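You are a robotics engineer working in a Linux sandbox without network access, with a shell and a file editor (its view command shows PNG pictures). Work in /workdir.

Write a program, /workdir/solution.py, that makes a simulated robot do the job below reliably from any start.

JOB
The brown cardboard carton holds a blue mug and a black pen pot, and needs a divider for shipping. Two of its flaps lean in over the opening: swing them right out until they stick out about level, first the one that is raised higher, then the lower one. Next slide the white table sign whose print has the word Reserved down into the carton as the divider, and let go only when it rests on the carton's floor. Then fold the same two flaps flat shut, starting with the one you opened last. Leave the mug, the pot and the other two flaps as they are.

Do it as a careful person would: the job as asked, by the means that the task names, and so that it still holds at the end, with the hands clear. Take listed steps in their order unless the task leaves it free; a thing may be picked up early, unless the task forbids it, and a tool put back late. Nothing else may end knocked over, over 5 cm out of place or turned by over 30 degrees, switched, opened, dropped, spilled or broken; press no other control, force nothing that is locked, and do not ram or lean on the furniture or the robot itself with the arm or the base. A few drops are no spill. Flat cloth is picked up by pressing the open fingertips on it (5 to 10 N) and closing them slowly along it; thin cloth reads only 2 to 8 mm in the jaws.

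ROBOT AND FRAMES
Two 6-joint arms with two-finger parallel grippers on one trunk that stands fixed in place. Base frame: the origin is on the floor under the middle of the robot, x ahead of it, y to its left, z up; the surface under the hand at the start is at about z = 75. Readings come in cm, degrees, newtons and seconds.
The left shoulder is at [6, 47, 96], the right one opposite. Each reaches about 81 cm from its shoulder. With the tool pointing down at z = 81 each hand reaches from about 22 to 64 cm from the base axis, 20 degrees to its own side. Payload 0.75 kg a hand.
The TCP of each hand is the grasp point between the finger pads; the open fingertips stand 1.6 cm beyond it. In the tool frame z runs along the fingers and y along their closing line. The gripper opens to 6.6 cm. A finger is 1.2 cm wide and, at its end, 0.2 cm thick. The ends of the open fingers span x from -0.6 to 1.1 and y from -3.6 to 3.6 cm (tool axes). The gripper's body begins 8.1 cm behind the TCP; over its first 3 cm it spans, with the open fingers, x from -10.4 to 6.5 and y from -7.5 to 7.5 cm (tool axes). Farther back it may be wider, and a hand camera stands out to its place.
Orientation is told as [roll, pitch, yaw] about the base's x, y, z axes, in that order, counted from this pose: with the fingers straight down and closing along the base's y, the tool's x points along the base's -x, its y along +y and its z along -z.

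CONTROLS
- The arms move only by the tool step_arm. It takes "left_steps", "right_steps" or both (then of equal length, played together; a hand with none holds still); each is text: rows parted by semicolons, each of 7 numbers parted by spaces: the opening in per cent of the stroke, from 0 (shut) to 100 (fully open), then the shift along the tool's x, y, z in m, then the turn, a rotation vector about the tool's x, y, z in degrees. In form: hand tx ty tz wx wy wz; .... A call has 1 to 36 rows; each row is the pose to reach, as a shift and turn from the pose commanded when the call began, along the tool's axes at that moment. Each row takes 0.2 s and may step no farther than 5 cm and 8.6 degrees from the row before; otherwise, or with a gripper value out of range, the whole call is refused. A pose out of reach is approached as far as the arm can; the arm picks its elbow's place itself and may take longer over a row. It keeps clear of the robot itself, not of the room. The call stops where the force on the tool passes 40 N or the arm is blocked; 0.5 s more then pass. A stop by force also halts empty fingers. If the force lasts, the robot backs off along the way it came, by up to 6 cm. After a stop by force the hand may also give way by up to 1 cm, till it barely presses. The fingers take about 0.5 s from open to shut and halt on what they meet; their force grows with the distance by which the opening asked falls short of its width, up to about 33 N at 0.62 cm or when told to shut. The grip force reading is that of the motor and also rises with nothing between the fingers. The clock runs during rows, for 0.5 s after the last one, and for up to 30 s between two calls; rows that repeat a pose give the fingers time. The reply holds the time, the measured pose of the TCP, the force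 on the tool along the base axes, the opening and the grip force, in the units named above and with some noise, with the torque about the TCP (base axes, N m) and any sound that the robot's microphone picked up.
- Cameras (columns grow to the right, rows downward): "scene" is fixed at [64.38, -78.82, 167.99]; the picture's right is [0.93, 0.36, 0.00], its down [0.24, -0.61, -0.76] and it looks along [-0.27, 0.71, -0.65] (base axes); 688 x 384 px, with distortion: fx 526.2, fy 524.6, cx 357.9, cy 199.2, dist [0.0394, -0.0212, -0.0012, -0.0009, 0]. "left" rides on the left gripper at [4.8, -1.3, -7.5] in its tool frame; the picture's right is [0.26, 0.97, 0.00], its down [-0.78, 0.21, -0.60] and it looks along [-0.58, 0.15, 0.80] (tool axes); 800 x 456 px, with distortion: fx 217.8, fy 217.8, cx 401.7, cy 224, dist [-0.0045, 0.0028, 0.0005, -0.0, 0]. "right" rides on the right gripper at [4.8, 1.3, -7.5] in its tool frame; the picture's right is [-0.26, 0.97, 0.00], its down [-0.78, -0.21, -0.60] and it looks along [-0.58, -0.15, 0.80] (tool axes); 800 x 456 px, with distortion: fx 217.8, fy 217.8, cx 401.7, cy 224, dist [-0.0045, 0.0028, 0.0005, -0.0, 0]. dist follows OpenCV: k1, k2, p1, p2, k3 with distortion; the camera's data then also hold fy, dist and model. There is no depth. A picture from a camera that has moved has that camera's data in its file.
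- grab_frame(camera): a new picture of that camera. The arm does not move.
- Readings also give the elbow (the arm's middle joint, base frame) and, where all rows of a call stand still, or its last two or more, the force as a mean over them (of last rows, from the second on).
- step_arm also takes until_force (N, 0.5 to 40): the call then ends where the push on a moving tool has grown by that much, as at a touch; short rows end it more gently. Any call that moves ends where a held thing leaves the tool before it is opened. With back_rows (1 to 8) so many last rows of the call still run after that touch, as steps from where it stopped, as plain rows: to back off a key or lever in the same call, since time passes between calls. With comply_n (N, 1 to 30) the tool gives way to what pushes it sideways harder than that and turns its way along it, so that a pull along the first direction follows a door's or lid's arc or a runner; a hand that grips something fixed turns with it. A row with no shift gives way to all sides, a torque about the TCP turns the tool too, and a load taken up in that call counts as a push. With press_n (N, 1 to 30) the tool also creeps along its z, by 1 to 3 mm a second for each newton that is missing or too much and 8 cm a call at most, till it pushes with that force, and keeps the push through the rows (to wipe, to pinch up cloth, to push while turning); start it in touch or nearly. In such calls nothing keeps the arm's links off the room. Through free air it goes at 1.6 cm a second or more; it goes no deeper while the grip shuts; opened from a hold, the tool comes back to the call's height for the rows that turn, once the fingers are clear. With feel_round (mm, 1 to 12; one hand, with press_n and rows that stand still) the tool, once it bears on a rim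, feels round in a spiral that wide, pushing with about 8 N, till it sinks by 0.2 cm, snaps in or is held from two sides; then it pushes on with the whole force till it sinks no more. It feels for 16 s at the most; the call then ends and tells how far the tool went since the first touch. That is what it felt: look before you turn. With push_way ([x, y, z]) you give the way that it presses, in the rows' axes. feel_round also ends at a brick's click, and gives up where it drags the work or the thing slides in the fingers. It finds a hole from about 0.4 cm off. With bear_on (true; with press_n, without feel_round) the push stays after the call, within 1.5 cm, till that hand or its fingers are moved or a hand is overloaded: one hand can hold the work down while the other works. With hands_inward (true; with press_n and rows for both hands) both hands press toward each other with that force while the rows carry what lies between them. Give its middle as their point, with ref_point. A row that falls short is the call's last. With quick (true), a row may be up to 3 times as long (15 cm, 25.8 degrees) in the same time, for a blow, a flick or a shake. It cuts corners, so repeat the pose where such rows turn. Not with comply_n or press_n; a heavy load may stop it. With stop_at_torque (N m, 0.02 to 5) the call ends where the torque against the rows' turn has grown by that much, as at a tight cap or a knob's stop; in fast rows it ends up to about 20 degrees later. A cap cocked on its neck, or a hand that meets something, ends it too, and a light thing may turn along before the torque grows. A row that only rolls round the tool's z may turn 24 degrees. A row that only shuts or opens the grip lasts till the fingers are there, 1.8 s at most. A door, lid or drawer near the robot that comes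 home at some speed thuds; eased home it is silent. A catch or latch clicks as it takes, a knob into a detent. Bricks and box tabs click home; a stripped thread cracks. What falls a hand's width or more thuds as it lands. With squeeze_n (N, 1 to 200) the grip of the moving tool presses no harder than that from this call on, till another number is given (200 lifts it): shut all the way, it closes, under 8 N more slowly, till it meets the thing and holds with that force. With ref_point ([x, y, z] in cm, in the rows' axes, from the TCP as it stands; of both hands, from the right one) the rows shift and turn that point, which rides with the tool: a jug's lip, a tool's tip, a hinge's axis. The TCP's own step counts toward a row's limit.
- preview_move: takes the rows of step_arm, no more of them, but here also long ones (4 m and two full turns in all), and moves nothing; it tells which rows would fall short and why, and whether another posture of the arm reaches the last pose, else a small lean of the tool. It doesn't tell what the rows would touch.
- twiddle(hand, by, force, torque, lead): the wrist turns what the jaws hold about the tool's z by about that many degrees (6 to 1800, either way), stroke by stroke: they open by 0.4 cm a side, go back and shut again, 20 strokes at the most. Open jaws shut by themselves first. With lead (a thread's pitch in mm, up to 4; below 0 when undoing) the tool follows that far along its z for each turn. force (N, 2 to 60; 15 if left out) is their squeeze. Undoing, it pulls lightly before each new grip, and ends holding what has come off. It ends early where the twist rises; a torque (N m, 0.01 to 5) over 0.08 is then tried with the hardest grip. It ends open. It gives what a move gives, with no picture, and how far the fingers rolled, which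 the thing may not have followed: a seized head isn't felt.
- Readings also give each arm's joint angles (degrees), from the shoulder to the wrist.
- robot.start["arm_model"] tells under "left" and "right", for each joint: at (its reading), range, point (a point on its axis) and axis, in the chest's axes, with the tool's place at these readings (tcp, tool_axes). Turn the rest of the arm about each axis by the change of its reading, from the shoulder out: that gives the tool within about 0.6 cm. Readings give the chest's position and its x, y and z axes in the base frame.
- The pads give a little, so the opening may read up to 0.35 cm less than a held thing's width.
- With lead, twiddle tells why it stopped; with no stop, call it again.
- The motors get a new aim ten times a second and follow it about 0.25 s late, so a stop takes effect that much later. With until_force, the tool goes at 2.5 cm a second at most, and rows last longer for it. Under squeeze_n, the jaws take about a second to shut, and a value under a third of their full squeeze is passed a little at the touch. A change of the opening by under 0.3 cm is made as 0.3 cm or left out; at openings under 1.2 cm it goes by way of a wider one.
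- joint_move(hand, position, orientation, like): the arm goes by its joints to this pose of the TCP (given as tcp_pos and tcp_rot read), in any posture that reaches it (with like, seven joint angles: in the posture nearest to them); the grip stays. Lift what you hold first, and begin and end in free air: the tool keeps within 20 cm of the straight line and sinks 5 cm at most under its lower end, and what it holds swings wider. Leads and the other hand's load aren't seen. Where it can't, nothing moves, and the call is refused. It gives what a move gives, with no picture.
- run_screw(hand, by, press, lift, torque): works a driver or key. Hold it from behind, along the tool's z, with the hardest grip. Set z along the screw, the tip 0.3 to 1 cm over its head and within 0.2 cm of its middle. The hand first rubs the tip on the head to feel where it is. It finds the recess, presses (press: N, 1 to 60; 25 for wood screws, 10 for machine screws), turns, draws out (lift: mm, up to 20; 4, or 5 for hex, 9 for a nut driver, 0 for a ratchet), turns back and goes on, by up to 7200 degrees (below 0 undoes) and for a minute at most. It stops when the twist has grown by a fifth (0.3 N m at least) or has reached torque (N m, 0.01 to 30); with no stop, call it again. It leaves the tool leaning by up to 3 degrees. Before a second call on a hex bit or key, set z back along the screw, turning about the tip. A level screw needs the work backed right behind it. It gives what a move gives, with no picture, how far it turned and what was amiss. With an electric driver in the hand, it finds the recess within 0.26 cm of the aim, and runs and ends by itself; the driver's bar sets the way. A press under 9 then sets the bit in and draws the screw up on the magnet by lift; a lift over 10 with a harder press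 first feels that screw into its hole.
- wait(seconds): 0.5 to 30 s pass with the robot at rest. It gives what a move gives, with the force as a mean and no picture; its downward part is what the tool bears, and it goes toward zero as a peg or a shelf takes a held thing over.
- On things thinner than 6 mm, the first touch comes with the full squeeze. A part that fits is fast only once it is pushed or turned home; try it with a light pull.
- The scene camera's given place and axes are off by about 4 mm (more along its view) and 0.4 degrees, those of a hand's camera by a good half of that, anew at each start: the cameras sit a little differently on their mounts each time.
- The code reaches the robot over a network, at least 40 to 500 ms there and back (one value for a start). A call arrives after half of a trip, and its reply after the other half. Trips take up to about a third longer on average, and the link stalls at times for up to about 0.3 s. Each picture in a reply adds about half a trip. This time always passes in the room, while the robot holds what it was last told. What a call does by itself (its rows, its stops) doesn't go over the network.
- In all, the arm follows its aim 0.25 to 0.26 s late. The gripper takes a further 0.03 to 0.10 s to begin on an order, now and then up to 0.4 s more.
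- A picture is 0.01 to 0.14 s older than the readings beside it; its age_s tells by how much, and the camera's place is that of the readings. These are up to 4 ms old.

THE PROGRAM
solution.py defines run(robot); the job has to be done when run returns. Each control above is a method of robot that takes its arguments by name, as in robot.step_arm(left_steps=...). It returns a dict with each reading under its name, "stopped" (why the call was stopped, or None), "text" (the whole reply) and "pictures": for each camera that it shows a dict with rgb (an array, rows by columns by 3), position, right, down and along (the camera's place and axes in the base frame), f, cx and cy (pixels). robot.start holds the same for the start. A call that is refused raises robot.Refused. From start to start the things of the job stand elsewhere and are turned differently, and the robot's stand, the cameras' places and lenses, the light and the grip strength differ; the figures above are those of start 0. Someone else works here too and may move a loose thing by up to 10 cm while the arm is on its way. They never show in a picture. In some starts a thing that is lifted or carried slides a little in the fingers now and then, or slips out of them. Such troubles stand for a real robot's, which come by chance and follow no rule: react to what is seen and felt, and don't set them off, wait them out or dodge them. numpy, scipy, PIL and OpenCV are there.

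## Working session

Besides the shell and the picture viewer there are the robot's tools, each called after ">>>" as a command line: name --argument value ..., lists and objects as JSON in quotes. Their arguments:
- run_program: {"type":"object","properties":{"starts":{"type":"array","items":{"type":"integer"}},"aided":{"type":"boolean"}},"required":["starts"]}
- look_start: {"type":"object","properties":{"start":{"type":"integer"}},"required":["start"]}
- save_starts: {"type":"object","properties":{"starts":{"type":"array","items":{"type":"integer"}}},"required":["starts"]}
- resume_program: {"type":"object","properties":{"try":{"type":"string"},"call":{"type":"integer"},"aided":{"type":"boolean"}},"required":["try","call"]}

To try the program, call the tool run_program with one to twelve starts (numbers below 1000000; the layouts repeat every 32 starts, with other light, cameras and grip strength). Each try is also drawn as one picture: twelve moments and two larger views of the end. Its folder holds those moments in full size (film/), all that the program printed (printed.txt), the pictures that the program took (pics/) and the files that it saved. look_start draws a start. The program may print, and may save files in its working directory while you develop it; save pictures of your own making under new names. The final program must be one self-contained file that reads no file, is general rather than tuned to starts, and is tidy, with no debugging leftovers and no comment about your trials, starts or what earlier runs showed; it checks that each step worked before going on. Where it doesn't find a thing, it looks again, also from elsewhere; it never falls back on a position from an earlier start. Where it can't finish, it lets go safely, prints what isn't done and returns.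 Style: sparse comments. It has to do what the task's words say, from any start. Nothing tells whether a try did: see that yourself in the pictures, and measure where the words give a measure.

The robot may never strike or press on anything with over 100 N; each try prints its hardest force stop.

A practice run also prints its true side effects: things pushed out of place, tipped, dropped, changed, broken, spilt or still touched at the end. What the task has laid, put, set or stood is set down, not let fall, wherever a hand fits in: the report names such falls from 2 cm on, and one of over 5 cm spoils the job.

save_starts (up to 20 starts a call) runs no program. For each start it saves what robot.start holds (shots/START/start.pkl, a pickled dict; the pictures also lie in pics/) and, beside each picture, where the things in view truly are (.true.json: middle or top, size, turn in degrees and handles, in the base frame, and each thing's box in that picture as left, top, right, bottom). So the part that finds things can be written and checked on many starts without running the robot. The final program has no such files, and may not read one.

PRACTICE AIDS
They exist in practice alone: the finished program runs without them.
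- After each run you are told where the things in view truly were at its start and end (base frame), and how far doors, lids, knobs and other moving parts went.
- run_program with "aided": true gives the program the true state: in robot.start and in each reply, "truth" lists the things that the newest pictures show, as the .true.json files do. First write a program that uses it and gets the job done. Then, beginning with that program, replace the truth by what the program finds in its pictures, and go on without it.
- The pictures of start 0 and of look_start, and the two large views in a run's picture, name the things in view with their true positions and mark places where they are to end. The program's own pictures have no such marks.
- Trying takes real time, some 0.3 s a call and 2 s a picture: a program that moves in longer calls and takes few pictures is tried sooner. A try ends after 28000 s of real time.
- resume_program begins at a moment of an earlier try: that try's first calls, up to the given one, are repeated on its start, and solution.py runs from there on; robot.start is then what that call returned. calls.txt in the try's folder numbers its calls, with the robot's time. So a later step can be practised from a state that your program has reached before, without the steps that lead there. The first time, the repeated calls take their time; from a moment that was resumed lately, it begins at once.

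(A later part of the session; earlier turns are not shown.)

```bash
cd /workdir; cat dev/p3_plan.py
```

```text
# ---------------------------------------------------------------- planning

def crowding(gap, wanted=3.5):
    return 0.4 * lack(gap, wanted) ** 2 + 15 * lack(gap, 1.3)


def leaning(arm, at, lean, sway, roll):
    """Tool attitudes at these places, counted from straight down as seen from the shoulder."""
    heading = np.degrees(np.arctan2(at[..., 1] - arm.shoulder[1], at[..., 0] - arm.shoulder[0]))
    return spin(2, heading) @ spin(1, -lean) @ spin(0, sway) @ spin(1, 180) @ spin(2, roll)


def plan_stroke(arm, finger, carton, i, goal, room, seed=0):
    """Joint path along which the hand swings flap i to the goal angle, and its cost.

    Finger 0 pushes with the shut hand, 1 or -1 with that finger of the open hand. The fingertip stays
    well inside the flap's edges; where, and how the tool leans, varies smoothly over the swing.
    The first and last poses stand off from the flap.
    """
    half, length = Carton.FLAPS[i][3:]
    begin = carton.angles[i]
    way = np.sign(goal - begin)
    shape, solids = arm.shape(Arm.OPEN * abs(finger)), carton.solids(without=i) + room
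    slab = [block([-0.15, -half, 0], [0.15, half, length])]
    tip = np.array([0.2, finger * Arm.OPEN / 2, 1.6])
    ridges = np.array([[x, y, -6.1] for x in (-2.8, 2.6) for y in ((0.4 * finger, 2.6 * finger) if finger else (-2.6, 2.6))])
    pushing = np.r_[[finger >= 0] * 6, [finger <= 0] * 6, [False] * (len(shape) - 3)]

    def poses(X, steps):
        t = np.linspace(0, 1, steps)[:, None]
        flap = carton.flap(i, begin + t[:, 0] * (goal - begin))
        knots = np.hstack([(1 - t) ** 2, 2 * t * (1 - t), t ** 2]) @ X.reshape(-1, 3, 5)
        along, radius, lean, sway, roll = np.moveaxis(knots, -1, 0)
        at = (flap @ shift(0, along, radius))[..., :3, 3]
        T = leaning(arm, at, lean, sway, roll)
        x, y, z = np.moveaxis(ridges @ np.swapaxes(T[..., :3, :3], -1, -2) @ flap[:, :3, :3], -1, 0)

        def overlap(grown):
            side = (half + grown - np.sign(y) * along[..., None]) / (np.abs(y) + 1e-6)
            end = (length + grown - radius[..., None]) / np.maximum(z, 1e-6)
            return np.maximum(way * x * np.minimum(np.minimum(side, end), 1), 0).max(-1)

        T[..., :3, 3] = at - T[..., :3, :3] @ tip - way * (overlap(0) + 0.15)[..., None] * flap[:, :3, 0]
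        order = np.r_[0, :steps, steps - 1]
        T, flap = T[:, order], flap[order]
        for end in (0, -1):
            T[:, end, :3, 3] -= way * 2.2 * flap[end, :3, 0]
        return T, flap, radius, (overlap(0.5) - overlap(-1.5)) / 2

    def cost(X):
        T, flap, radius, slope = poses(X, 4 + int(abs(goal - begin) / 18))
        q, spare = arm.solve(T)
        middles, radii = arm.balls(q, shape)
        others = (distance(middles, solids) - radii).min(-1)
        own = distance(carry(inv(flap), middles), slab) - radii
        each = arm.strain(q, spare) + crowding(others) + crowding(own[..., ~pushing].min(-1), 2.6)
        touch = 2 * lack(0.3, slope) ** 2 + 20 * lack(1.3, slope) + 0.04 * lack(radius, 10) ** 2
        return (each.mean(-1) + each.max(-1) + touch.mean(-1) + touch.max(-1) + 0.1 * lack(radius[:, -1], 10) ** 2
                + lack(own[:, 0, pushing].min(-1), 1.8) ** 2 + 2e-4 * (np.diff(q, axis=1) ** 2).sum((1, 2)))

    lo, hi = [-half + 2.5, 5, -45, -90, -180], [half - 2.5, length - 2.5, 100, 90, 180]
    steady = np.tile(np.random.default_rng(seed).uniform(lo, hi, (1500, 5)), 3)
    best, least = minimise(cost, lo * 3, hi * 3, 80, 70, steady, seed)
    return arm.solve(poses(best[None], 25)[0][0])[0], least


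def plan_swing(arms, carton, i, goal, room):
    """The longest good stroke toward the goal: arm, finger, joint path and the angle it ends at."""
    begin, found = carton.angles[i], []
    parts = max(1, min(6, round(abs(goal - begin) / 25)))
    for share in np.arange(parts, 0, -1) / parts:
        end = begin + share * (goal - begin)
        middle = carton.flap(i, (begin + end) / 2)[:3, 3]
        for finger in (0, 1, -1):
            for arm in sorted(arms, key=lambda arm: np.linalg.norm(middle - arm.shoulder)):
                if np.linalg.norm(middle - arm.shoulder) > 88:
                    continue
                path, cost = plan_stroke(arm, finger, carton, i, end, room)
                found.append((cost + 0.3 * abs(finger) + 3 * (1 - share) + (share < 1), arm, finger, path, end))
                best = min(found, key=lambda option: option[0])
                if best[0] < 1.2 + 3 * (1 - share) + (share < 1):
                    return best
    if not found:
        raise Trouble('the flap is out of reach')
    return best


def plan_push(arm, carton, move, turn, i, room):
    """Joint path along which the shut hand slides the carton along one of its axes, and its cost.

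    The hand pushes on the wall under flap i or, where that flap leans toward it, squarely on its free edge.
    It pushes as far off the middle as turns the carton by the given angle.
    """
    way, far = carton.pose[:3, :2] @ move / np.hypot(*move), np.hypot(*move)
    shape, fingers, others = arm.shape(), 2 * len(Arm.FINGER), carton.solids()
    ahead = carton.flap(i, 0)[:3, 0] @ way > 0
    by_edge = ahead and carton.angles[i] < -20
    if by_edge:
        frame = carton.flap(i) @ shift(z=Carton.FLAPS[i][4]) @ spin(1, 90) @ spin(2, 180)
        pushed = others.pop(i)
    else:
        frame = carton.flap(i, 0) @ spin(2, 180 * ahead)
        pushed = block([0.15, -Carton.HALF_X, 0], [-10, Carton.HALF_X, -Carton.HEIGHT], frame)
        del others[4 + i]
    travel = np.r_[-2.0, np.linspace(0, far, 5), far - 2.0]
    middle = (inv(frame) @ carton.pose @ shift(*Carton.BALANCE))[:3, 3]
    gain = np.degrees(np.expm1(-middle[0] * far / Carton.GYRATION ** 2) / -middle[0])
    aim = middle[1] + np.clip(turn / gain, -2.5, 2.5)

    def poses(X):
        at = (frame @ shift(*X[:, :3].T))[:, :3, 3]
        T = leaning(arm, at, *X[:, 3:].T)
        T[:, :3, 3] = at - 1.6 * T[:, :3, 2]
        return shift(*np.outer(way, travel)) @ T[:, None]

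    def cost(X):
        T = poses(X)
        q, spare = arm.solve(T)
        middles, radii = arm.balls(q, shape)
        own, rest = distance(middles[:, 1], [pushed]) - radii, distance(middles[:, :2], others).min(1) - radii
        total = (arm.strain(q, spare) + crowding((distance(middles, room) - radii).min(-1), 2.5)).max(-1)
        if by_edge:
            x, _, z = np.moveaxis(Arm.RIDGES @ np.swapaxes(T[:, 1, :3, :3], 1, 2) @ frame[:3, :3], -1, 0)
            total += (np.degrees(np.arctan2(x, z)).min(-1) / 8) ** 2 + ((carton.angles[i] + 62) / 5) ** 2 + 1
        return (total + 30 * np.abs(own[:, :fingers].min(-1)) + crowding(rest[:, :fingers].min(-1) + 0.5, 2.5)
                + crowding(np.minimum(own, rest)[:, fingers:].min(-1)) + ((X[:, 1] - aim) * (gain + 1) / 4) ** 2
                + 0.2 * (X[:, 2] + 4.5) ** 2)

    lo, hi = [-2, -11.5, -9, -45, -90, -180], [6, 11.5, -2.0, 100, 90, 180]
    best, least = minimise(cost, lo, hi, 120, 120, np.random.default_rng(0).uniform(lo, hi, (5000, 6)))
    return arm.solve(poses(best[None])[0])[0], least


def plan_slide(arms, carton, move, turn, room):
    """The best push for that move: its joint path, its cost and the arm."""
    return min(((*plan_push(arm, carton, move, turn, i, room), arm) for arm in arms for i in ((2,) if move[0] else (0, 1))),
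               key=lambda plan: plan[1])


def tightness(points, shifts, room, spare=0.0, most=99.0):
    """For each shift, a cost for the points' coming near the furniture; a gap of most is always enough."""
    gaps = distance(points.reshape(-1, 3) + shifts[:, None], room).min(1)
    return 10 * lack(gaps, min(most, 0.8 + spare)) + 0.7 * lack(gaps, min(most, 2.0 + spare))


def slide_costs(carton, starts, ends, room):
    """Costs of sliding the carton from each start to each end, which count from its place in its own axes."""
    points = carton.outside()
    now, far = distance(points, room).min(), np.hypot(*(ends - starts).T)
    near = [tightness(points, moves @ carton.pose[:3, :2].T, room, 0, now) for moves in np.linspace(starts, ends, 4)[1:]]
    return (2.0 + 0.1 * far + np.max(near, 0)) * (far > 0)


def room_needed(arms, carton, flaps, room, spare):
    """The least move after which those flaps swing freely and can be lifted from level.

    It goes along the carton's y and then along its x; the first flap may be set ajar to let a hand in.
    """
    moves = grid((0, 25, 0.75), (-15, 15.1, 0.75))
    ajar = carton.with_flap(flaps[0], max(Carton.AJAR, carton.angles[flaps[0]]))
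    cost = slide_costs(carton, 0 * moves, moves * [0, 1], room) + slide_costs(ajar, moves * [0, 1], moves, room)
    for k, weight in zip(flaps, (1.5, 1.0)):
        swept = carton.flap_points(k, np.linspace(0, max(Carton.OPEN + 5, carton.angles[k]), 12))
        cost += weight * tightness(swept, moves @ carton.pose[:3, :2].T, room, spare)
    found, opened = [], carton.with_flap(0, Carton.OPEN + 3).with_flap(1, Carton.OPEN + 3)
    while len(found) < 8 and (not found or min(found)[0] > cost.min()):
        move = moves[cost.argmin()]
        efforts = [plan_swing(arms, opened.slid(move), k, 65, room)[0] - 4 * (not move.any()) for k in flaps]
        if move[1]:
            efforts.append(min(plan_slide(arms, start, move * [0, 1], 0, room)[1] for start in (carton, ajar)))
        if move[0]:
            efforts.append(plan_slide(arms, ajar.slid(move * [0, 1]), move * [1, 0], 0, room)[1])
        found.append((cost.min() + lack(6, np.array(efforts)).sum(), *move))
        cost[np.hypot(*((moves - move) / [6, 2.5]).T) < 1] = np.inf
    return np.array(min(found)[1:])


def ways_home(carton, home, room):
    """The moves along the carton's x and y that bring it nearer to that place, the x move first."""
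    for axis in np.eye(2):
        moves = np.outer(np.arange(-25, 25.1, 0.5), axis)
        left = np.abs(((home[:2] - carton.state[:2]) @ carton.pose[:2, :2] - moves) @ axis)
        best = moves[np.argmin(left + slide_costs(carton, 0 * moves, moves, room))]
        if best.any():
            yield best


def plan_transit(arm, a, b, shape, solids, held=None, seed=0):
    """Joint path from a to b that keeps clear of the solids, and the clearance along it. A held sign stays low and upright."""
    t = (1 - np.cos(np.linspace(0, np.pi, 32)))[:, None] / 2
    bulge = np.hstack([6.75 * t * (1 - t) ** 2, 6.75 * t * t * (1 - t), np.sqrt(t) * (1 - t) ** 4, np.sqrt(1 - t) * t ** 4])
    lo, hi = np.minimum(arm.lo, np.minimum(a, b)), np.maximum(arm.hi, np.maximum(a, b))
    bent = min(42, a[2], b[2])   # in a straighter arm, friction reads as a large force

    def paths(X):
        return np.clip(a + t * (b - a) + bulge @ X.reshape(-1, 4, 6), lo, hi)

    def cost(X):
        q = paths(X)
        middles, radii = arm.balls(q, shape)
        gap = (distance(middles, solids) - radii).min(-1)
        steps = np.linalg.norm(np.diff(middles[:, :, 0], axis=1), axis=-1)
        near = crowding(gap[:, 1:-1] - 0.15 * steps[:, 1:], 5.0) + 0.5 * lack(arm.stretch(q[:, 1:-1]), 13) ** 2
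        near += 0.06 * lack(q[:, 1:-1, 2], bent) ** 2
        toll = 0.01
        if held is not None:
            sign = arm.tool(q[:, 1:]) @ held
            toll += 0.002 * (sign[..., 2, 3] - TABLE) + 0.2 * (1 - sign[..., 2, 2])
        return near.mean(-1) + 0.3 * near.max(-1) + (toll * steps).sum(-1) + 2e-4 * (np.diff(q, axis=1) ** 2).sum((1, 2))

    span = np.tile([40, 50, 50, 50, 50, 40], 4)
    rng = np.random.default_rng(seed)
    seeds = np.vstack([np.zeros(24), rng.uniform(-1, 1, (200, 24)) * span * rng.uniform(0, 0.7, (200, 1))])
    best, _ = minimise(cost, -span, span, 50, 45 if held is None else 130, seeds, seed)
    path = paths(best[None])[0]
    return path, arm.clearance(path, shape, solids)


def plan_look(arm, points, far, normal, slant, faces, solids, earlier=(), seed=0):
    """Joints from which the hand's camera sees the points past its fingers, and a cost.

    The camera should be about that far away, within a range of angles from a surface's normal,
    and apart from its earlier places.
    """
    shape, middle = arm.shape(), points.mean(0)

    def cost(q):
        T = arm.tool(q)
        camera = T @ arm.mount
        eye = camera[:, :3, 3]
        x, y, z = np.moveaxis(carry(inv(camera), points), -1, 0)
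        x, y = x / np.maximum(z, 1), y / np.maximum(z, 1)
        out = np.minimum(4 * (lack(1.3, np.abs(x)) + lack(y, -0.9) + lack(-0.3, y)), 1) + 0.1 * np.abs(y + 0.6)
        out = np.maximum(np.minimum(out, 2), ~in_sight(points, eye[:, None], faces))
        away = np.linalg.norm(eye - middle, axis=1)
        angle = np.degrees(np.arccos(np.abs((eye - middle) @ normal) / away))
        total = (5 * out.mean(1) + 3 * np.log(away / far) ** 2 + ((angle - np.clip(angle, *slant)) / 22) ** 2
                 + arm.strain(q, arm.solve(T)[1] - 2) + crowding(arm.clearance(q, shape, solids), 7.0)
                 + 2e-5 * ((q - arm.goal) ** 2).sum(1))
        return total + sum(1.5 * lack(np.linalg.norm(eye - place, axis=1) / far, 0.6) for place in earlier)

    lo, hi = np.maximum(arm.lo, [-70, -80, 0, -95, 25, -180]), np.minimum(arm.hi, [100, 90, 180, 95, 180, 180])
    return minimise(cost, lo, hi, 60, 50, np.random.default_rng(seed).uniform(lo, hi, (3000, 6)), seed)


def pose_cost(arm, T, shape, solids):
    q, spare = arm.solve(T)
    return arm.strain(q, spare) + crowding(arm.clearance(q, shape, solids), 3.0)


def hand_gap(A, a, B, b):
    """Least gap between two sets of balls carried by the poses A and B."""
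    between = carry(A, a[:, :3])[..., :, None, :] - carry(B, b[:, :3])[..., None, :, :]
    return (np.linalg.norm(between, axis=-1) - a[:, 3, None] - b[:, 3]).min((-1, -2))


def places(carton, count):
    """Poses for the sign between the mug and the pot, with a cost for being off the ideal."""
    rng = np.random.default_rng(0)
    off = rng.uniform(-1, 1, (count, 4)) * np.linspace(0, 1, count)[:, None] ** 0.5 * [1.5, 2.0, 20, 9]
    off = np.vstack([off, off])
    T = (carton.pose @ shift(off[:, 0], off[:, 1], Carton.FLOOR + Sign.FOOT * np.sin(np.radians(np.abs(off[:, 3]))))
         @ spin(2, off[:, 2] + np.repeat([90, -90], count)) @ spin(0, off[:, 3]))
    gap = (distance(carry(T, Sign.BALLS[:, :3]), carton.solids()) - Sign.BALLS[:, 3]).min(-1)
    return T, ((off / [1.2, 1.5, 9, 3.5]) ** 2).sum(-1) + 2 * lack(gap, 2.6) ** 2


def place_costs(arm, grips, carton, room, count):
    """For each grip, the best place for the sign and its cost."""
    T, off = places(carton, count)
    tools = T @ grips[:, None]
    cost = off + sum(arm.strain(*arm.solve(shift(0, 0, up) @ tools)) for up in (-0.5, 3))
    cost[grips[:, 2, 2] > -0.3] += 500
    good = cost < cost.min(1, keepdims=True) + 12
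    good &= cost < cost.min() + 60
    cost[~good] = 1e3
    q = arm.solve(tools[good])[0]
    cost[good] += crowding(arm.clearance(q, arm.shape(2.0), carton.solids() + room), 3.0)
    return T[cost.argmin(1)], cost.min(1)


def way_out(sign, carton):
    """The short level shift after which the sign can be lifted past the flaps."""
    heading, far = np.meshgrid(np.radians(np.arange(0, 360, 15)), np.arange(0, 22, 1.5))
    moves = np.stack([far * np.cos(heading), far * np.sin(heading), 0 * far], -1).reshape(-1, 1, 1, 3)
    points, solids = carry(sign, Sign.BALLS[:, :3]), carton.solids()
    sliding = distance(points + moves * np.linspace(0, 1, 6)[:, None, None], solids).min(-1)
    rising = distance(points + moves + UP * np.arange(0, 16, 2)[:, None, None], solids).min((1, 2))
    cost = 0.1 * far.ravel() + lack(rising, 3.0) ** 2 + 3 * lack(sliding.min(1), min(sliding[0, 0], 2.0))
    return shift(*moves[cost.argmin(), 0, 0])


def all_grips():
    """Grips on the sign's top edge and on the long edges of its foot, and what speaks against each."""
    along, depth, slant, turned = grid((-8, 9, 2), (2.0, 3.3, 1.2), (-50, 51, 10), (0, 2)).T
    grips = [Sign.grip(along, depth, slant, turned)]
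    cost = [(along / 6) ** 2 + (slant / 45) ** 2 + 0.3 * (3.2 - depth)]
    along, side, slant, turned = grid((-6, 7, 3), (-1, 2, 2), (-45, 46, 15), (0, 2)).T
    grips.append(Sign.foot_grip(along, side, slant, turned))
    cost.append(3 + (along / 4) ** 2 + (slant / 30) ** 2)
    grips, cost = np.vstack(grips), np.concatenate(cost)
    gap = (distance(carry(grips, Arm.BODY[:, :3]), Sign.solids(np.eye(4))) - Arm.BODY[:, 3]).min(-1)
    return grips[gap > 0.8], (cost + 2 * lack(gap, 1.8) ** 2)[gap > 0.8]


def pick_costs(arm, grips, sign, carton, room):
    out, solids = way_out(sign, carton), carton.solids() + room
    tools, shape = sign @ grips, arm.shape(Sign.opening(sign))
    return (pose_cost(arm, tools, shape, solids) + pose_cost(arm, tools @ shift(0, 0, -6), shape, solids)
            + arm.strain(*arm.solve(shift(0, 0, 3) @ out @ tools)))


def passing_costs(arm, grip, grips):
    """The cost of a handover from one grip to each of the others."""
    return 4 + crowding(hand_gap(grip, arm.shape(), grips, arm.shape(Arm.OPEN)), 4.0)


def onward_costs(arms, carton, room):
    """For each arm and grip, the cost of getting the sign into the carton, with up to two handovers."""
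    grips, own = all_grips()
    passing = np.array([passing_costs(arms[0], grip, grips) for grip in grips])
    cost = own + [place_costs(arm, grips, carton, room, 120)[1] for arm in arms]
    for _ in range(2):
        cost = np.minimum(cost, own + (passing + cost[::-1, None]).min(-1))
    return cost


def plan_aside(arm, held, near, cartons, room):
    """A free place on the desk near that point where the hand can set the sign down."""
    rng = np.random.default_rng(0)
    T = on_desk(rng.uniform([25, -60, -180], [70, 70, 180], (6000, 3))) @ Sign.RESTS[rng.integers(3, size=6000)]
    solids = [solid for carton in cartons for solid in carton.solids()]
    gap = distance(carry(T, Sign.BALLS[:, :3]), solids + room[:-1]).min(-1)
    cost = sum(pose_cost(arm, shift(z=up) @ T @ inv(held), arm.shape(3.5), solids + room) for up in (0, 5))
    return T[np.argmin(cost + lack(gap, 6.0) ** 2 + 0.1 * np.linalg.norm(T[:, :2, 3] - near[:2], axis=1) + 9 * (T[:, 2, 2] < 0))]


def plan_handover(giver, held, taker, grip, carton, desk):
    """Pose of the sign at which both hands reach their grips, if possible low over the bare desk, and its cost."""
    holding, opened = giver.shape(0, held), taker.shape(Arm.OPEN)
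    solids, outline = STAND + desk.solids() + carton.solids(), carry(inv(carton.pose), carton.outside())
    above = [block(outline.min(0) - 99 * UP, outline.max(0) + 99 * UP, carton.pose)]

    def pose(X):
        return shift(*X[:, :3].T) @ spin(2, X[:, 3]) @ spin(1, X[:, 4]) @ spin(0, X[:, 5])

    def cost(X):
        T = pose(X)
        total = 2 * np.log1p((X[:, 4:] / [35, 17]) ** 2).sum(-1) + 0.06 * (X[:, 2] - TABLE)
        points = carry(T, Sign.BALLS[:, :3])
        total += 0.02 * lack(points[..., 0].min(-1), desk.pose[0, 3] - Desk.HALF + 5) ** 2
        total += 0.3 * np.minimum(lack(distance(points, above), 3), 8).mean(-1)
        clouds = []
        for arm, tool, shape in ((giver, T @ inv(held), holding), (taker, T @ grip, opened),
                                 (taker, T @ grip @ shift(0, 0, -7), opened)):
            q, spare = arm.solve(tool)
            middles, radii = arm.balls(q, shape)
            total += arm.strain(q, spare - 2) + crowding((distance(middles, solids) - radii).min(-1), 5.0)
            clouds.append((middles[:, -9:], radii[-9:]))
        (a, ra), (b, rb) = clouds[:2]
        return total + crowding((np.linalg.norm(a[:, :, None] - b[:, None], axis=-1) - ra[:, None] - rb).min((1, 2)), 6)

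    roll = 30 if min(-grip[2, 2], -held[2, 2]) > 0.3 else 120
    lo, hi = [22, -40, TABLE + 4, -200, -40, -roll], [65, 40, 125, 200, 40, roll]
    best, least = minimise(cost, lo, hi, 100, 80, np.random.default_rng(0).uniform(lo, hi, (6000, 6)))
    return pose(best[None])[0], least
```

```bash
cd /workdir; sed -n 1,330p dev/p6_job.py
```

```text
# ---------------------------------------------------------------- the job

class Scene:
    """What is known about the desk, and the looking that keeps it up to date."""
    LEGIBLE = 0.55

    def __init__(self, robot):
        self.robot = robot
        self.hands = [Hand(robot, 'left'), Hand(robot, 'right')]
        self.scene, self.calibrated = camera_pose(robot.start['pictures']['scene']), False
        self.carton = self.desk = self.sign = None
        self.home = self.found = None          # the carton's place and its flaps' angles to begin with
        self.expected = self.doubted = None    # poses of the sign
        self.looks, self.touched, self.fallen = 0, False, False

    def other(self, hand):
        return self.hands[hand is self.hands[0]]

    def holder(self):
        return next((hand for hand in self.hands if hand.held is not None), None)

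    def free_hands(self, point, reach=95):
        """The empty hands that could look at the point, the nearer one first."""
        hands = sorted((hand for hand in self.hands if hand.held is None), key=lambda hand: np.linalg.norm(point - hand.shoulder))
        return hands[:1] + [hand for hand in hands[1:] if np.linalg.norm(point - hand.shoulder) < reach]

    def sign_pose(self):
        holder = self.holder()
        return self.sign if holder is None else holder.tool(holder.q) @ holder.held

    def room(self):
        """Obstacles other than the carton and the sign; what has not been seen yet is given a wide berth."""
        if self.desk is None:
            return STAND + [block([64, -200, 0], [200, 200, 110]), block([0, -200, 0], [200, 200, 86 if self.carton else 104])]
        return STAND + self.desk.solids()

    def sign_solids(self):
        T = self.sign_pose()
        return [block([0, -200, 0], [200, 200, TABLE + Sign.HEIGHT])] if T is None else Sign.solids(T)

    def solids(self, hand):
        solids, other = self.room(), self.other(hand)
        if self.carton:
            solids += self.carton.solids() if self.calibrated else [block([-16, -16, 0], [16, 16, 29], self.carton.pose)]
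        if hand.held is None:
            solids += self.sign_solids()
        if self.carton and np.abs(other.goal - other.offset - other.rest).max() > 10:
            solids += other.solids(other.q)
        return solids

    def faces(self, without=None):
        return self.carton.faces(without) + (self.desk.faces() if self.desk else [])

    def go(self, hand, q):
        hand.go(q, self.solids(hand), 3.0 if hand.held is None else 2.0)

    def park(self, hand):
        if hand.held is None:
            self.go(hand, hand.rest + hand.offset)

    def view(self, hand=None):
        """A new picture from that hand's camera or else from the scene camera."""
        name = hand.side if hand else 'scene'
        picture = self.robot.grab_frame(camera=name)['pictures'][name]
        if hand is None:
            view = View(picture, (0.15, 0.1) if self.calibrated else (0.4, 0.4), self.scene)
        else:
            view = View(picture, (0.35, 0.7) if self.calibrated else (1.5, 3.0), hand.tool(hand.q) @ hand.mount)
            view.joints = hand.q - hand.offset
        view.hand = hand
        for each in self.hands:
            view.hide(*each.balls(each.q, each.shape(each.width)))
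        return view

    def look(self, hands, points, far, normal=UP, slant=(0, 41), faces=(), earlier=()):
        """Take a picture of the points with whichever of the hands can do it best."""
        self.looks += 1
        places = [view.pose[:3, 3] for view in earlier]
        plans = [plan_look(hand, points, far, normal, slant, faces, self.solids(hand), places, self.looks) for hand in hands]
        best = np.argmin([cost for _, cost in plans])
        hand = hands[best]
        self.go(hand, plans[best][0])
        hand.opening = 0.0
        hand.stay(3)
        return self.view(hand)

    def look_at_carton(self, hand, earlier=()):
        return self.look([hand], carry(self.carton.pose, grid((-12, 13, 24), (-12, 13, 24), (6, 19, 12))), 45, earlier=earlier)

    def look_at_flap(self, hand, i, earlier):
        frame = self.carton.flap(i)
        return self.look([hand], carry(frame, grid((0, 1), (-13, 14, 13), (3, 14, 10))), 38, frame[:3, 0], (41, 70),
                         self.faces(i), earlier)

    def look_at_sign(self, hands, T, earlier, far=26):
        card = carry(T, grid((-10, 11, 10), (0, 1), (1.5, 11, 8.5)))
        return self.look(hands, card, far, T[:3, 1], (0, 41), self.faces(), earlier)

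    def desk_views(self):
        """Pictures of one strip of the desk after another, and then of each again from elsewhere."""
        views = []
        for x, y in [(34, 25), (56, 25), (34, -30), (56, -30), (45, 55), (45, 0)] * 2:
            hand = self.hands[y < 0 or (y == 0 and len(views) < 6)]
            self.park(self.other(hand))
            strip = grid((-11, 12, 11), (-24, 25, 16), (0, 1)) + [x, y, TABLE + 5]
            views.append(self.look([hand], strip, 48, UP, (10, 45), self.faces() if self.carton else [], views[-6:-5]))
            yield views[-1]

    # ---- the carton and the desk

    def find_carton(self):
        """Find the carton in the scene camera's picture, or else in two pictures that agree."""
        earlier = []
        for view in chain([self.view()], self.desk_views()):
            place = search_carton([view], grid((28, 74, 2), (-56, 40, 2), (0, 360, 5)), Carton.LEANING)
            carton, found = orient_carton([view], Carton(*place, *Carton.LEANING), range(0, 360, 90))
            alike = [other for other in earlier if np.less(apart(other.pose, carton.pose), (7, 10)).all()]
            if alike or (view.hand is None and share(found) > 0.7 and found[0, 0] > 35):
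                self.carton = (alike + [carton])[0]
                return
            if share(found) > 0.55:
                earlier.append(carton)
        raise Trouble('the carton was not found')

    def carton_views(self):
        """Pictures of the carton from all three cameras, each with the pose from which it fits."""
        views = [self.view()]
        for hand in self.free_hands(self.carton.pose[:3, 3], np.inf):
            taken = []
            while len(taken) < 6 and sum(view.hand is hand for view in views) < 3:
                taken.append(self.look_at_carton(hand, taken))
                carton, found = orient_carton(views + taken[-1:], self.carton, range(0, 360, 90 if len(views) < 3 else 360))
                if share(found) > 0.7 and found[0, 0] > 35:
                    views.append(taken[-1])
                    self.carton = carton
            self.park(hand)
            if not self.still_there(views[0]):
                raise Setback('the carton was moved')
        if len(views) < 3:
            raise Setback('the hand cameras do not show the carton')
        return views

    def still_there(self, before):
        doubt = np.array([1.5, 1.5, 3, 2, 2, 2, 2])
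        then, now = (fit(carton_outline, self.carton.state, doubt, [view]) for view in (before, self.view()))
        return np.abs(then[0] - now[0])[:2].max() < 1.0 and share(now[3]) > share(then[3]) - 0.15

    def calibrate(self, views):
        """Find the joints' offsets and the scene camera's true pose from pictures of the carton."""
        views[0].doubt = np.repeat([1.5, 1.5], 3)
        state, _, cameras, _ = fit(carton_outline, self.carton.state, np.array([1e-3] * 3 + [3] * 4), views, (6, 4, 3, 2))
        rim = shift(z=Carton.HEIGHT)
        measured = inv(np.array(cameras)) @ Carton(*state).pose @ rim
        doubt = np.r_[3, 3, 3, [0.4] * 6, [0.6, 0.6, 0.6, 3, 3, 3] * 2]

        def poses(x):
            offsets = dict(zip(self.hands, x[9:].reshape(2, 6)))
            return [view.hand.tool(view.joints + offsets[view.hand]) @ view.hand.mount if view.hand
                    else self.scene @ twist(x[3:9]) for view in views]

        def misfit(x):
            expected = inv(np.array(poses(x))) @ on_desk(state[:3] + x[:3]) @ rim
            errors = np.array([untwist(T) for T in inv(measured) @ expected]) / [0.4, 0.4, 0.4, 0.9, 0.9, 0.9]
            return np.r_[x / doubt, (errors / (1 + (errors / 3) ** 2) ** 0.25).ravel()]

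        x = least_squares(misfit, 0 * doubt).x
        for view, pose in zip(views, poses(x)):
            view.pose, view.doubt = pose, np.repeat([0.35, 0.7], 3)
        for hand, offset in zip(self.hands, x[9:].reshape(2, 6)):
            hand.recalibrate(offset)
        self.carton = Carton(*state[:3] + x[:3], *state[3:])
        self.scene = views[0].pose = self.carton.pose @ rim @ inv(measured[0])
        self.calibrated, self.home, self.found = True, self.carton.state[:3], self.carton.angles

    def find_desk(self, views):
        """Find the desk, then measure its shelf from close by."""
        faces = self.carton.faces()
        place = search_desk(views, grid((60, 110, 1), (-70, 10, 1), (0, 1)), desk_outline, faces)[0]
        self.desk, close = Desk(*place), []
        shelf = carry(self.desk.pose, grid((-9, 10, 9), (-9, 10, 9), (Desk.SHELF, Desk.SHELF + 1)))
        for _ in range(2):
            close.append(self.look(self.free_hands(shelf[4]), shelf, 35, UP, (0, 50), self.faces(), close))
        place, found = search_desk(views[:1] + close, grid((-5, 5.1, 0.4), (-5, 5.1, 0.4), (0, 1)) + place, shelf_outline, faces)
        if found > 0.6:
            self.desk = Desk(*place)

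    def adopt(self, carton):
        """Take over a new measurement. Where someone else has put the carton is where it belongs."""
        moved = carton.state[:3] - self.carton.state[:3]
        if not self.touched and np.hypot(*moved[:2]) > 2.5:
            self.home = self.home + moved
        self.carton, self.touched = carton, False

    def unmoved(self, hand=None):
        """A glance at the carton. Returns False if it shows that the carton has moved."""
        seen = track_carton([self.view()] + ([self.view(hand)] if hand else []), self.carton)
        return not seen or (np.abs(seen.state - self.carton.state)[:3] < [1.5, 1.5, 4]).all()

    def see_carton(self, hand=None, flap=None, span=None):
        """Measure the carton anew; a flap that has been swung is sought over that span of angles."""
        views, hand = [], hand or self.free_hands(self.carton.pose[:3, 3])[0]
        self.park(self.other(hand))
        for attempt in range(6):
            by_flap = flap is not None and attempt % 3 < 2
            views.append(self.look_at_flap(hand, flap, views) if by_flap else self.look_at_carton(hand, views))
            if attempt or not by_flap:
                seen = track_carton(views + [self.view()], self.carton, flap, span)
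                if seen and (attempt >= 3 or np.abs(seen.angles - self.carton.angles).max() < 12):
                    return self.adopt(seen)
            if attempt in (1, 3) and self.other(hand).held is None:
                self.park(hand)
                hand = self.other(hand)
        raise Setback('the carton cannot be made out')

    # ---- the sign

    def sign_candidates(self, views, places, rests, enough):
        """Poses of signs in the pictures, the clearest first."""
        poses = (on_desk(places)[:, None] @ rests).reshape(-1, 4, 4)
        middles = (poses @ shift(z=Sign.HEIGHT / 2))[:, :3, 3]
        free = distance(middles + 2 * UP, self.carton.solids()) > 1
        poses, middles, faces = poses[free], middles[free], self.faces()
        totals = scores(lambda T: sum(np.maximum(sign_score(view, T, faces, 3), -0.5) for view in views), poses)
        for _ in range(3):
            best = totals.argmax()
            if totals[best] < 1.0:
                return
            totals[np.linalg.norm(middles - middles[best], axis=1) < 9] = -9
            T, found, _ = fit_resting(views, poses[best], faces)
            if found > enough:
                yield T

    def inspect_sign(self, T, rests, legible):
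        """Look at a sign from close by. Returns its pose and how well it shows the word."""
        views, match = [], 0.0
        while len(views) < (3 if match else 1 if legible else 2):
            view = self.look_at_sign(self.free_hands(T[:3, 3]), T, views)
            views.append(view)
            near = grid((-12, 13, 1.2), (-12, 13, 1.2), (0, 180, 6)) + [*T[:2, 3], 0]
            for T in self.sign_candidates([view], near, rests, 0.6):
                T, found, left = fit_resting(views + [self.view()], T, self.faces())
                match = max(match, word_match(view, T))
                if found > 0.75 and left[:2].max() < 0.8 and match >= legible:
                    return T, match
                break
            self.park(self.other(view.hand))
        return (T, match) if match else (None, 0.0)

    def find_sign(self, views, rests):
        """Search the part of the desk that the arms reach for the sign with the word on it."""
        places = grid((20, 85, 1.2), (-80, 80, 1.2), (0, 180, 6))
        places = places[(places[:, 0] < self.desk.pose[0, 3] - 3) & (np.hypot(places[:, 0], np.abs(places[:, 1]) - 47) < 82)]
        tried, best = [], (0.45, None)
        for views in chain([views], ([view, self.view()] for view in self.desk_views())):
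            for T in self.sign_candidates(views, places, rests, 0.45):
                if sum(apart(T, other)[0] < 7 for other in tried) < 2:
                    tried.append(T)
                    T, match = self.inspect_sign(T, rests, self.LEGIBLE)
                    if match >= self.LEGIBLE:
                        return T
                    best = max(best, (match, T), key=lambda pair: pair[0])
        if best[1] is None:
            raise Trouble('the sign was not found')
        return best[1]

    def find_fallen(self, place):
        """Search around the place over which the sign fell; it may stand, lie or lean anyhow."""
        area, views = grid((-14, 15, 14), (-14, 15, 14), (6, 7)) + place, []
        for _ in range(5):
            if self.sign is None:
                views.append(self.look(self.free_hands(place), area, 42, UP, (10, 50), self.faces(), views))
            else:
                views.append(self.look_at_sign(self.free_hands(self.sign[:3, 3]), self.sign, views))
            self.park(views[-1].hand)
            T, found = search_fallen(views + [self.view()], place, self.faces(), self.carton.solids() + self.desk.solids()[-1:])
            if len(views) > 1 and found > 0.6 and max(word_match(view, T) for view in views) > self.LEGIBLE - 0.05:
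                return T
            self.sign = T if found > 0.45 else None

    def see_sign(self):
        """Measure where the sign rests, and search for it if it does not stand there."""
        if self.sign is not None:
            self.expected, self.sign = self.sign, None
        T = None if self.fallen else self.inspect_sign(self.expected, Sign.RESTS, 0)[0]
        if T is None or T[2, 2] < 0.5:
            T = self.find_fallen(np.r_[self.expected[:2, 3], TABLE])
        if T is None:
            self.sign = None
            T = self.find_sign([self.view()], Sign.RESTS)
        self.sign = T

    def see_held(self, holder):
        """Measure with the other hand's camera how the sign sits in the hand; it may have pivoted or slid there."""
        views, T, grip = [], self.sign_pose(), shift(*inv(holder.held)[:3, 3])
        for _ in range(3):
            views.append(self.look_at_sign([self.other(holder)], T, views, 30))
            doubt = (0.6 + 0.3 * len(views), 0.45, 1.3, 1.5, 5 + 3 * len(views), 1.5)
            seen, found, left = fit_sign(views + [self.view()], T @ grip, doubt, self.faces(), inv(grip))
            if found > 0.7 and left[4] < 2.5:
                break
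        if found > 0.6:
            holder.held = inv(holder.tool(holder.q)) @ seen

    def survey(self):
        self.carton = None
        for hand in self.hands:
            hand.anchor()
            self.park(hand)
        self.find_carton()
        views = self.carton_views()
        self.calibrate(views)
        self.find_desk(views)
        self.sign = self.find_sign(views, Sign.RESTS[:1])


class Job(Scene):
    HOPELESS = 25   # a plan that costs more would hit something or fall short
    NUDGE = 1.4     # the least slide that is worth making

    def approach(self, hand, opening, q):
        """Bring the hand to a place next to the carton. Returns whether the carton is still as planned for."""
        self.park(self.other(hand))
        if self.unmoved():
            hand.jaws(opening)
            self.go(hand, q)
            hand.settle()
            if self.unmoved(hand):
                return True
        self.see_carton(hand)
        return False
```

```bash
cd /workdir; sed -n 331,620p dev/p6_job.py
```

```text
    # ---- the carton

    def slide(self, move, limit=HOPELESS):
        """Slide the carton along one of its axes, a long way only in part. Returns whether a hand can do that."""
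        move = move if np.hypot(*move) < 14.2 else move * 0.6
        divided, turn = self.divided(), (self.home[2] - self.carton.state[2] + 180) % 360 - 180
        path, cost, hand = plan_slide(self.hands, self.carton, move, turn, self.room() + ([] if divided else self.sign_solids()))
        if cost < limit and self.approach(hand, 0.0, path[0]):
            before, self.touched = self.carton, True
            if not hand.follow(path[1:-1], 0.15):
                self.carton = before.slid(move)
                hand.follow(path[-1:], 1.0)
            self.see_carton(hand)
            for i in np.flatnonzero(np.abs(before.angles[:2] - Carton.AJAR) < 35):
                self.see_carton(hand, i, before.angles[i] + np.array([-20, 45]))
            if divided:
                self.sign = self.carton.pose @ inv(before.pose) @ self.sign
        return cost < limit

    def clear_sign(self, move):
        """Set the sign aside if it stands in the way of that move."""
        if self.sign is None:
            self.see_sign()
        cartons = [self.carton.slid(move * part) for part in ([0, 0], [0, 0.5], [0, 1], [0.5, 1], [1, 1])]
        gaps = [distance(carry(self.sign_pose(), Sign.BALLS[:, :3]), carton.solids()).min() for carton in cartons]
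        if self.holder() or min(gaps) < min(gaps[0] - 0.5, 2.0):
            self.pick(0)
            self.set_aside(cartons[::2] + [cartons[-1].with_flap(0, Carton.OPEN).with_flap(1, Carton.OPEN)])

    def slide_to(self, goal, flap):
        """Slide the carton along its y, then its x, with the flap ajar if no hand gets in. Returns whether that can be done."""
        for way in ([0, 1], [1, 0], [1, 0]):
            leg = (inv(self.carton.pose) @ goal)[:2, 3] * way
            if max(leg[0], abs(leg[1])) < self.NUDGE:
                continue
            if self.carton.angles[:2].max() < Carton.AJAR - 20:
                if self.slide(leg, 6):
                    continue
                self.stroke(flap, Carton.AJAR)
            if not self.slide(leg):
                return False
        return True

    def make_room(self, flaps, spare):
        """Slide the carton till those flaps have room to swing."""
        for _ in range(3):
            move = room_needed(self.hands, self.carton, flaps, self.room(), spare)
            if not self.divided():
                self.clear_sign(move)
            if np.abs(move).max() < self.NUDGE or not self.slide_to(self.carton.slid(move).pose, flaps[0]):
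                return

    def put_back(self):
        for _ in range(8):
            if not any(self.slide(move) for move in ways_home(self.carton, self.home, self.room())):
                break
        if np.hypot(*(self.home - self.carton.state[:3])[:2]) > 4:
            raise Trouble('the carton is out of its place')

    # ---- the flaps

    def stroke(self, i, goal):
        """One stroke of flap i toward the goal; its end is gentle."""
        cost, hand, finger, path, end = plan_swing(self.hands, self.carton, i, goal, self.room() + self.sign_solids())
        if cost > self.HOPELESS:
            raise Setback('no hand gets at the flap')
        if not self.approach(hand, Arm.OPEN * abs(finger), path[0]):
            return
        begin, self.touched = self.carton.angles[i], True
        angles = np.r_[begin, np.linspace(begin, end, len(path) - 2)]
        if hand.follow(path[1:-1], np.select([angles[1:] < min(-80, begin), angles[1:] > max(70, begin)], [0.15, 0.5], 1.2)):
            end = angles[np.abs(path[:-1] - hand.q).sum(1).argmin()]
        else:
            hand.follow(path[-1:], 1.0)
        self.carton = self.carton.with_flap(i, max(end, -90))
        self.see_carton(hand, i, (min(begin, end) - 15, max(begin, end) + 20))

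    def swing(self, i, goal):
        def left():
            return (goal - self.carton.angles[i]) * np.sign(goal)

        idle = 0
        while left() > 4.5 and idle < (2 if left() < 30 else 5):
            flaps = [k for k in (i, 1 - i) if max(goal, self.carton.angles[k]) > Carton.AJAR]
            if i in flaps:
                self.make_room(flaps, min(idle, 2))
            before = left()
            self.stroke(i, goal)
            idle += before - left() < 8
        if left() > (30 if goal > 0 else 8):
            raise Trouble('a flap stays at %.0f degrees' % self.carton.angles[i])

    # ---- the sign

    def divided(self):
        """Whether the sign has been set down across the carton, between the mug and the pot."""
        if self.sign is None or self.fallen or self.holder():
            return False
        T = inv(self.carton.pose) @ self.sign
        return (np.abs(T[:3, 3]) < [4.5, 5, 2]).all() and abs(T[1, 0]) > 0.8 and T[2, 2] > 0.95

    def take(self, hand, T, grip):
        """Take hold of the sign, which is at about T. Returns its pose."""
        opening = Sign.opening(T) if self.holder() is None else Arm.OPEN
        hand.jaws(opening)
        self.go(hand, hand.solve(T @ grip @ shift(z=-6))[0])
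        hand.settle()
        if grip[2, 2] < -0.3:
            aside, clear = edge_aside(self.view(hand), T, grip[0, 3])
            if clear > 0.15 and abs(aside) < 2:
                T = T @ shift(y=aside)
                hand.glide(T @ grip @ shift(z=-5), 1.0)
            elif self.holder() is None and (self.doubted is None or apart(self.doubted, T)[0] > 2):
                self.doubted = T
                raise Setback('the sign does not show under the hand')
        hand.glide(T @ grip, 1.0)
        hand.settle()
        hand.jaws(0.0)
        if not Hand.EMPTY < hand.width < 1.0:
            hand.jaws(opening)
            hand.glide(T @ grip @ shift(z=-6), 1.5)
            raise Setback('the fingers missed the sign')
        return T

    def pick(self, onward):
        """Pick the sign up by the grip that is best with these onward costs."""
        if self.holder():
            return
        grips, own = all_grips()
        cost = [pick_costs(hand, grips, self.sign, self.carton, self.room()) for hand in self.hands] + np.maximum(onward, own)
        which, best = np.unravel_index(cost.argmin(), cost.shape)
        if cost.min() > 3 * self.HOPELESS:
            raise Setback('no hand gets at the sign')
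        hand = self.hands[which]
        self.park(self.other(hand))
        self.sign = self.take(hand, self.sign, grips[best])
        hand.held = inv(hand.tool(hand.q)) @ self.sign
        hand.glide(shift(z=0.6) @ hand.tool(hand.goal), 0.5)
        hand.glide(way_out(self.sign, self.carton) @ hand.tool(hand.goal), 1.0)
        hand.glide(shift(z=2.5) @ hand.tool(hand.goal), 1.0)

    def next_grip(self, hand, onward):
        """The grip by which the other hand should take the sign over, if that is better than keeping it."""
        grip, grips = inv(hand.held), all_grips()[0]
        passed = passing_costs(hand, grip, grips) + onward[1 - self.hands.index(hand)]
        if passed.min() < place_costs(hand, grip[None], self.carton, self.room(), 500)[1][0]:
            return grips[passed.argmin()]

    def hand_over(self, giver, onward):
        taker, solids = self.other(giver), self.room() + self.carton.solids()
        self.park(taker)
        for measured in (False, True, True):
            grip = self.next_grip(giver, onward)
            if grip is None:
                return
            if measured and pose_cost(taker, self.sign_pose() @ grip, taker.shape(Arm.OPEN), solids) < 8:
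                break
            T = plan_handover(giver, giver.held, taker, grip, self.carton, self.desk)[0]
            self.go(giver, giver.solve(T @ inv(giver.held))[0])
            self.see_held(giver)
        T = self.take(taker, self.sign_pose(), grip)
        giver.held, taker.held = None, inv(taker.tool(taker.q)) @ T
        giver.jaws(4.0)
        giver.glide(giver.tool(giver.goal) @ shift(z=-6), 1.5)

    def set_down(self, hand, place):
        """Lower the sign to that pose till it bears on what is under it, then let go."""
        T = place @ inv(hand.held)
        self.go(hand, hand.solve(shift(z=4) @ T)[0])
        hand.settle()
        hand.glide(shift(z=3) @ T, 0.5)
        heights = [hand.tool(hand.q)[2, 3] - T[2, 3]]
        for step, z in enumerate(np.arange(2.5, -4, -0.5), 1):
            hand.glide(shift(z=z) @ T, 0.5)
            heights.append(hand.tool(hand.q)[2, 3] - T[2, 3])
            if heights[-1] - heights[0] + 0.5 * step > 0.8 and heights[-2] - heights[-1] < 0.3:
                break
        else:
            hand.glide(shift(z=4) @ T, 1.0)
            raise Setback('the sign did not come to rest')
        hand.glide(shift(z=z + 0.4) @ T, 0.5)
        grip, hand.held = inv(hand.held), None
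        self.sign, self.fallen = np.matmul(*at_rest(place)), False
        hand.jaws(3.5)
        hand.glide(shift(z=heights[-1]) @ T @ shift(z=-5.5), 1.0)
        if grip[2, 2] < -0.3 and edge_aside(self.view(hand), self.sign, grip[0, 3])[1] < 0.15:
            self.see_sign()

    def set_aside(self, cartons):
        hand = self.holder()
        self.set_down(hand, plan_aside(hand, hand.held, self.sign_pose()[:3, 3], cartons, self.room()))

    def place_sign(self):
        onward = onward_costs(self.hands, self.carton, self.room())
        if not self.holder():
            self.see_sign()
            if self.divided():
                return
            self.pick(onward)
        for _ in range(4):
            hand = self.holder()
            if self.next_grip(hand, onward) is None:
                self.see_held(hand)
                if self.next_grip(hand, onward) is None:
                    break
            self.hand_over(hand, onward)
        hand = self.holder()
        if not self.unmoved():
            self.see_carton()
        self.park(self.other(hand))
        places, costs = place_costs(hand, inv(hand.held)[None], self.carton, self.room(), 3000)
        if costs[0] > 2 * self.HOPELESS:
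            self.set_aside([self.carton])
            raise Setback('the sign sits badly in the hand')
        self.set_down(hand, places[0])
        if not self.divided():
            raise Setback('the sign does not stand in the carton')

    # ---- the whole

    def recover(self):
        """Bring what is known up to date after a setback; a falling sign may have hit any flap."""
        self.touched = True
        if any(hand.lost() for hand in self.hands):
            self.expected, self.fallen = at_rest(self.sign_pose())[0], True
            self.sign = self.holder().held = None
            for i, angle in enumerate(self.carton.angles):
                with suppress(Setback):
                    self.see_carton(None, i, (angle - 25, min(angle + 60, 156)))
        elif self.calibrated:
            self.see_carton()

    def insist(self, step, *args):
        for attempt in range(6):
            try:
                if attempt:
                    self.recover()
                return step(*args)
            except Setback as setback:
                print('Setback: %s.' % setback)
        raise Trouble('it went wrong again and again')

    def open_flaps(self):
        for i in np.argsort(-self.found[:2]):
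            self.insist(self.swing, i, Carton.OPEN)

    def shut_flaps(self):
        for i in np.argsort(self.found[:2]):
            self.insist(self.swing, i, Carton.SHUT)

    def mend_flaps(self):
        """Push the two end flaps back if something has knocked them."""
        for i in (2, 2, 3, 3):
            if abs(self.carton.angles[i] - self.found[i]) > 9:
                self.stroke(i, self.found[i])
        if np.abs(self.carton.angles - self.found)[2:].max() > 9:
            raise Trouble('an end flap is not as it was')

    def withdraw(self):
        if self.holder():
            self.set_aside([self.carton])
        for hand in self.hands:
            self.park(hand)

    def run(self):
        steps = [('finding the things', lambda: self.insist(self.survey)),
                 ('opening the flaps', self.open_flaps),
                 ('standing the sign in the carton', lambda: self.insist(self.place_sign)),
                 ('shutting the flaps', self.shut_flaps),
                 ('sliding the carton back', lambda: self.insist(self.put_back)),
                 ('leaving the end flaps as they were', lambda: self.insist(self.mend_flaps)),
                 ('keeping the flaps shut', self.shut_flaps)]
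        try:
            while steps:
                steps[0][1]()
                del steps[0]
        except Exception as trouble:
            print('Not done (%s): %s.' % (trouble, ', '.join(name for name, _ in steps)))
        try:
            self.insist(self.withdraw)
        except Exception as trouble:
            print('The hands are not clear (%s).' % trouble)


def run(robot):
    Job(robot).run()
```

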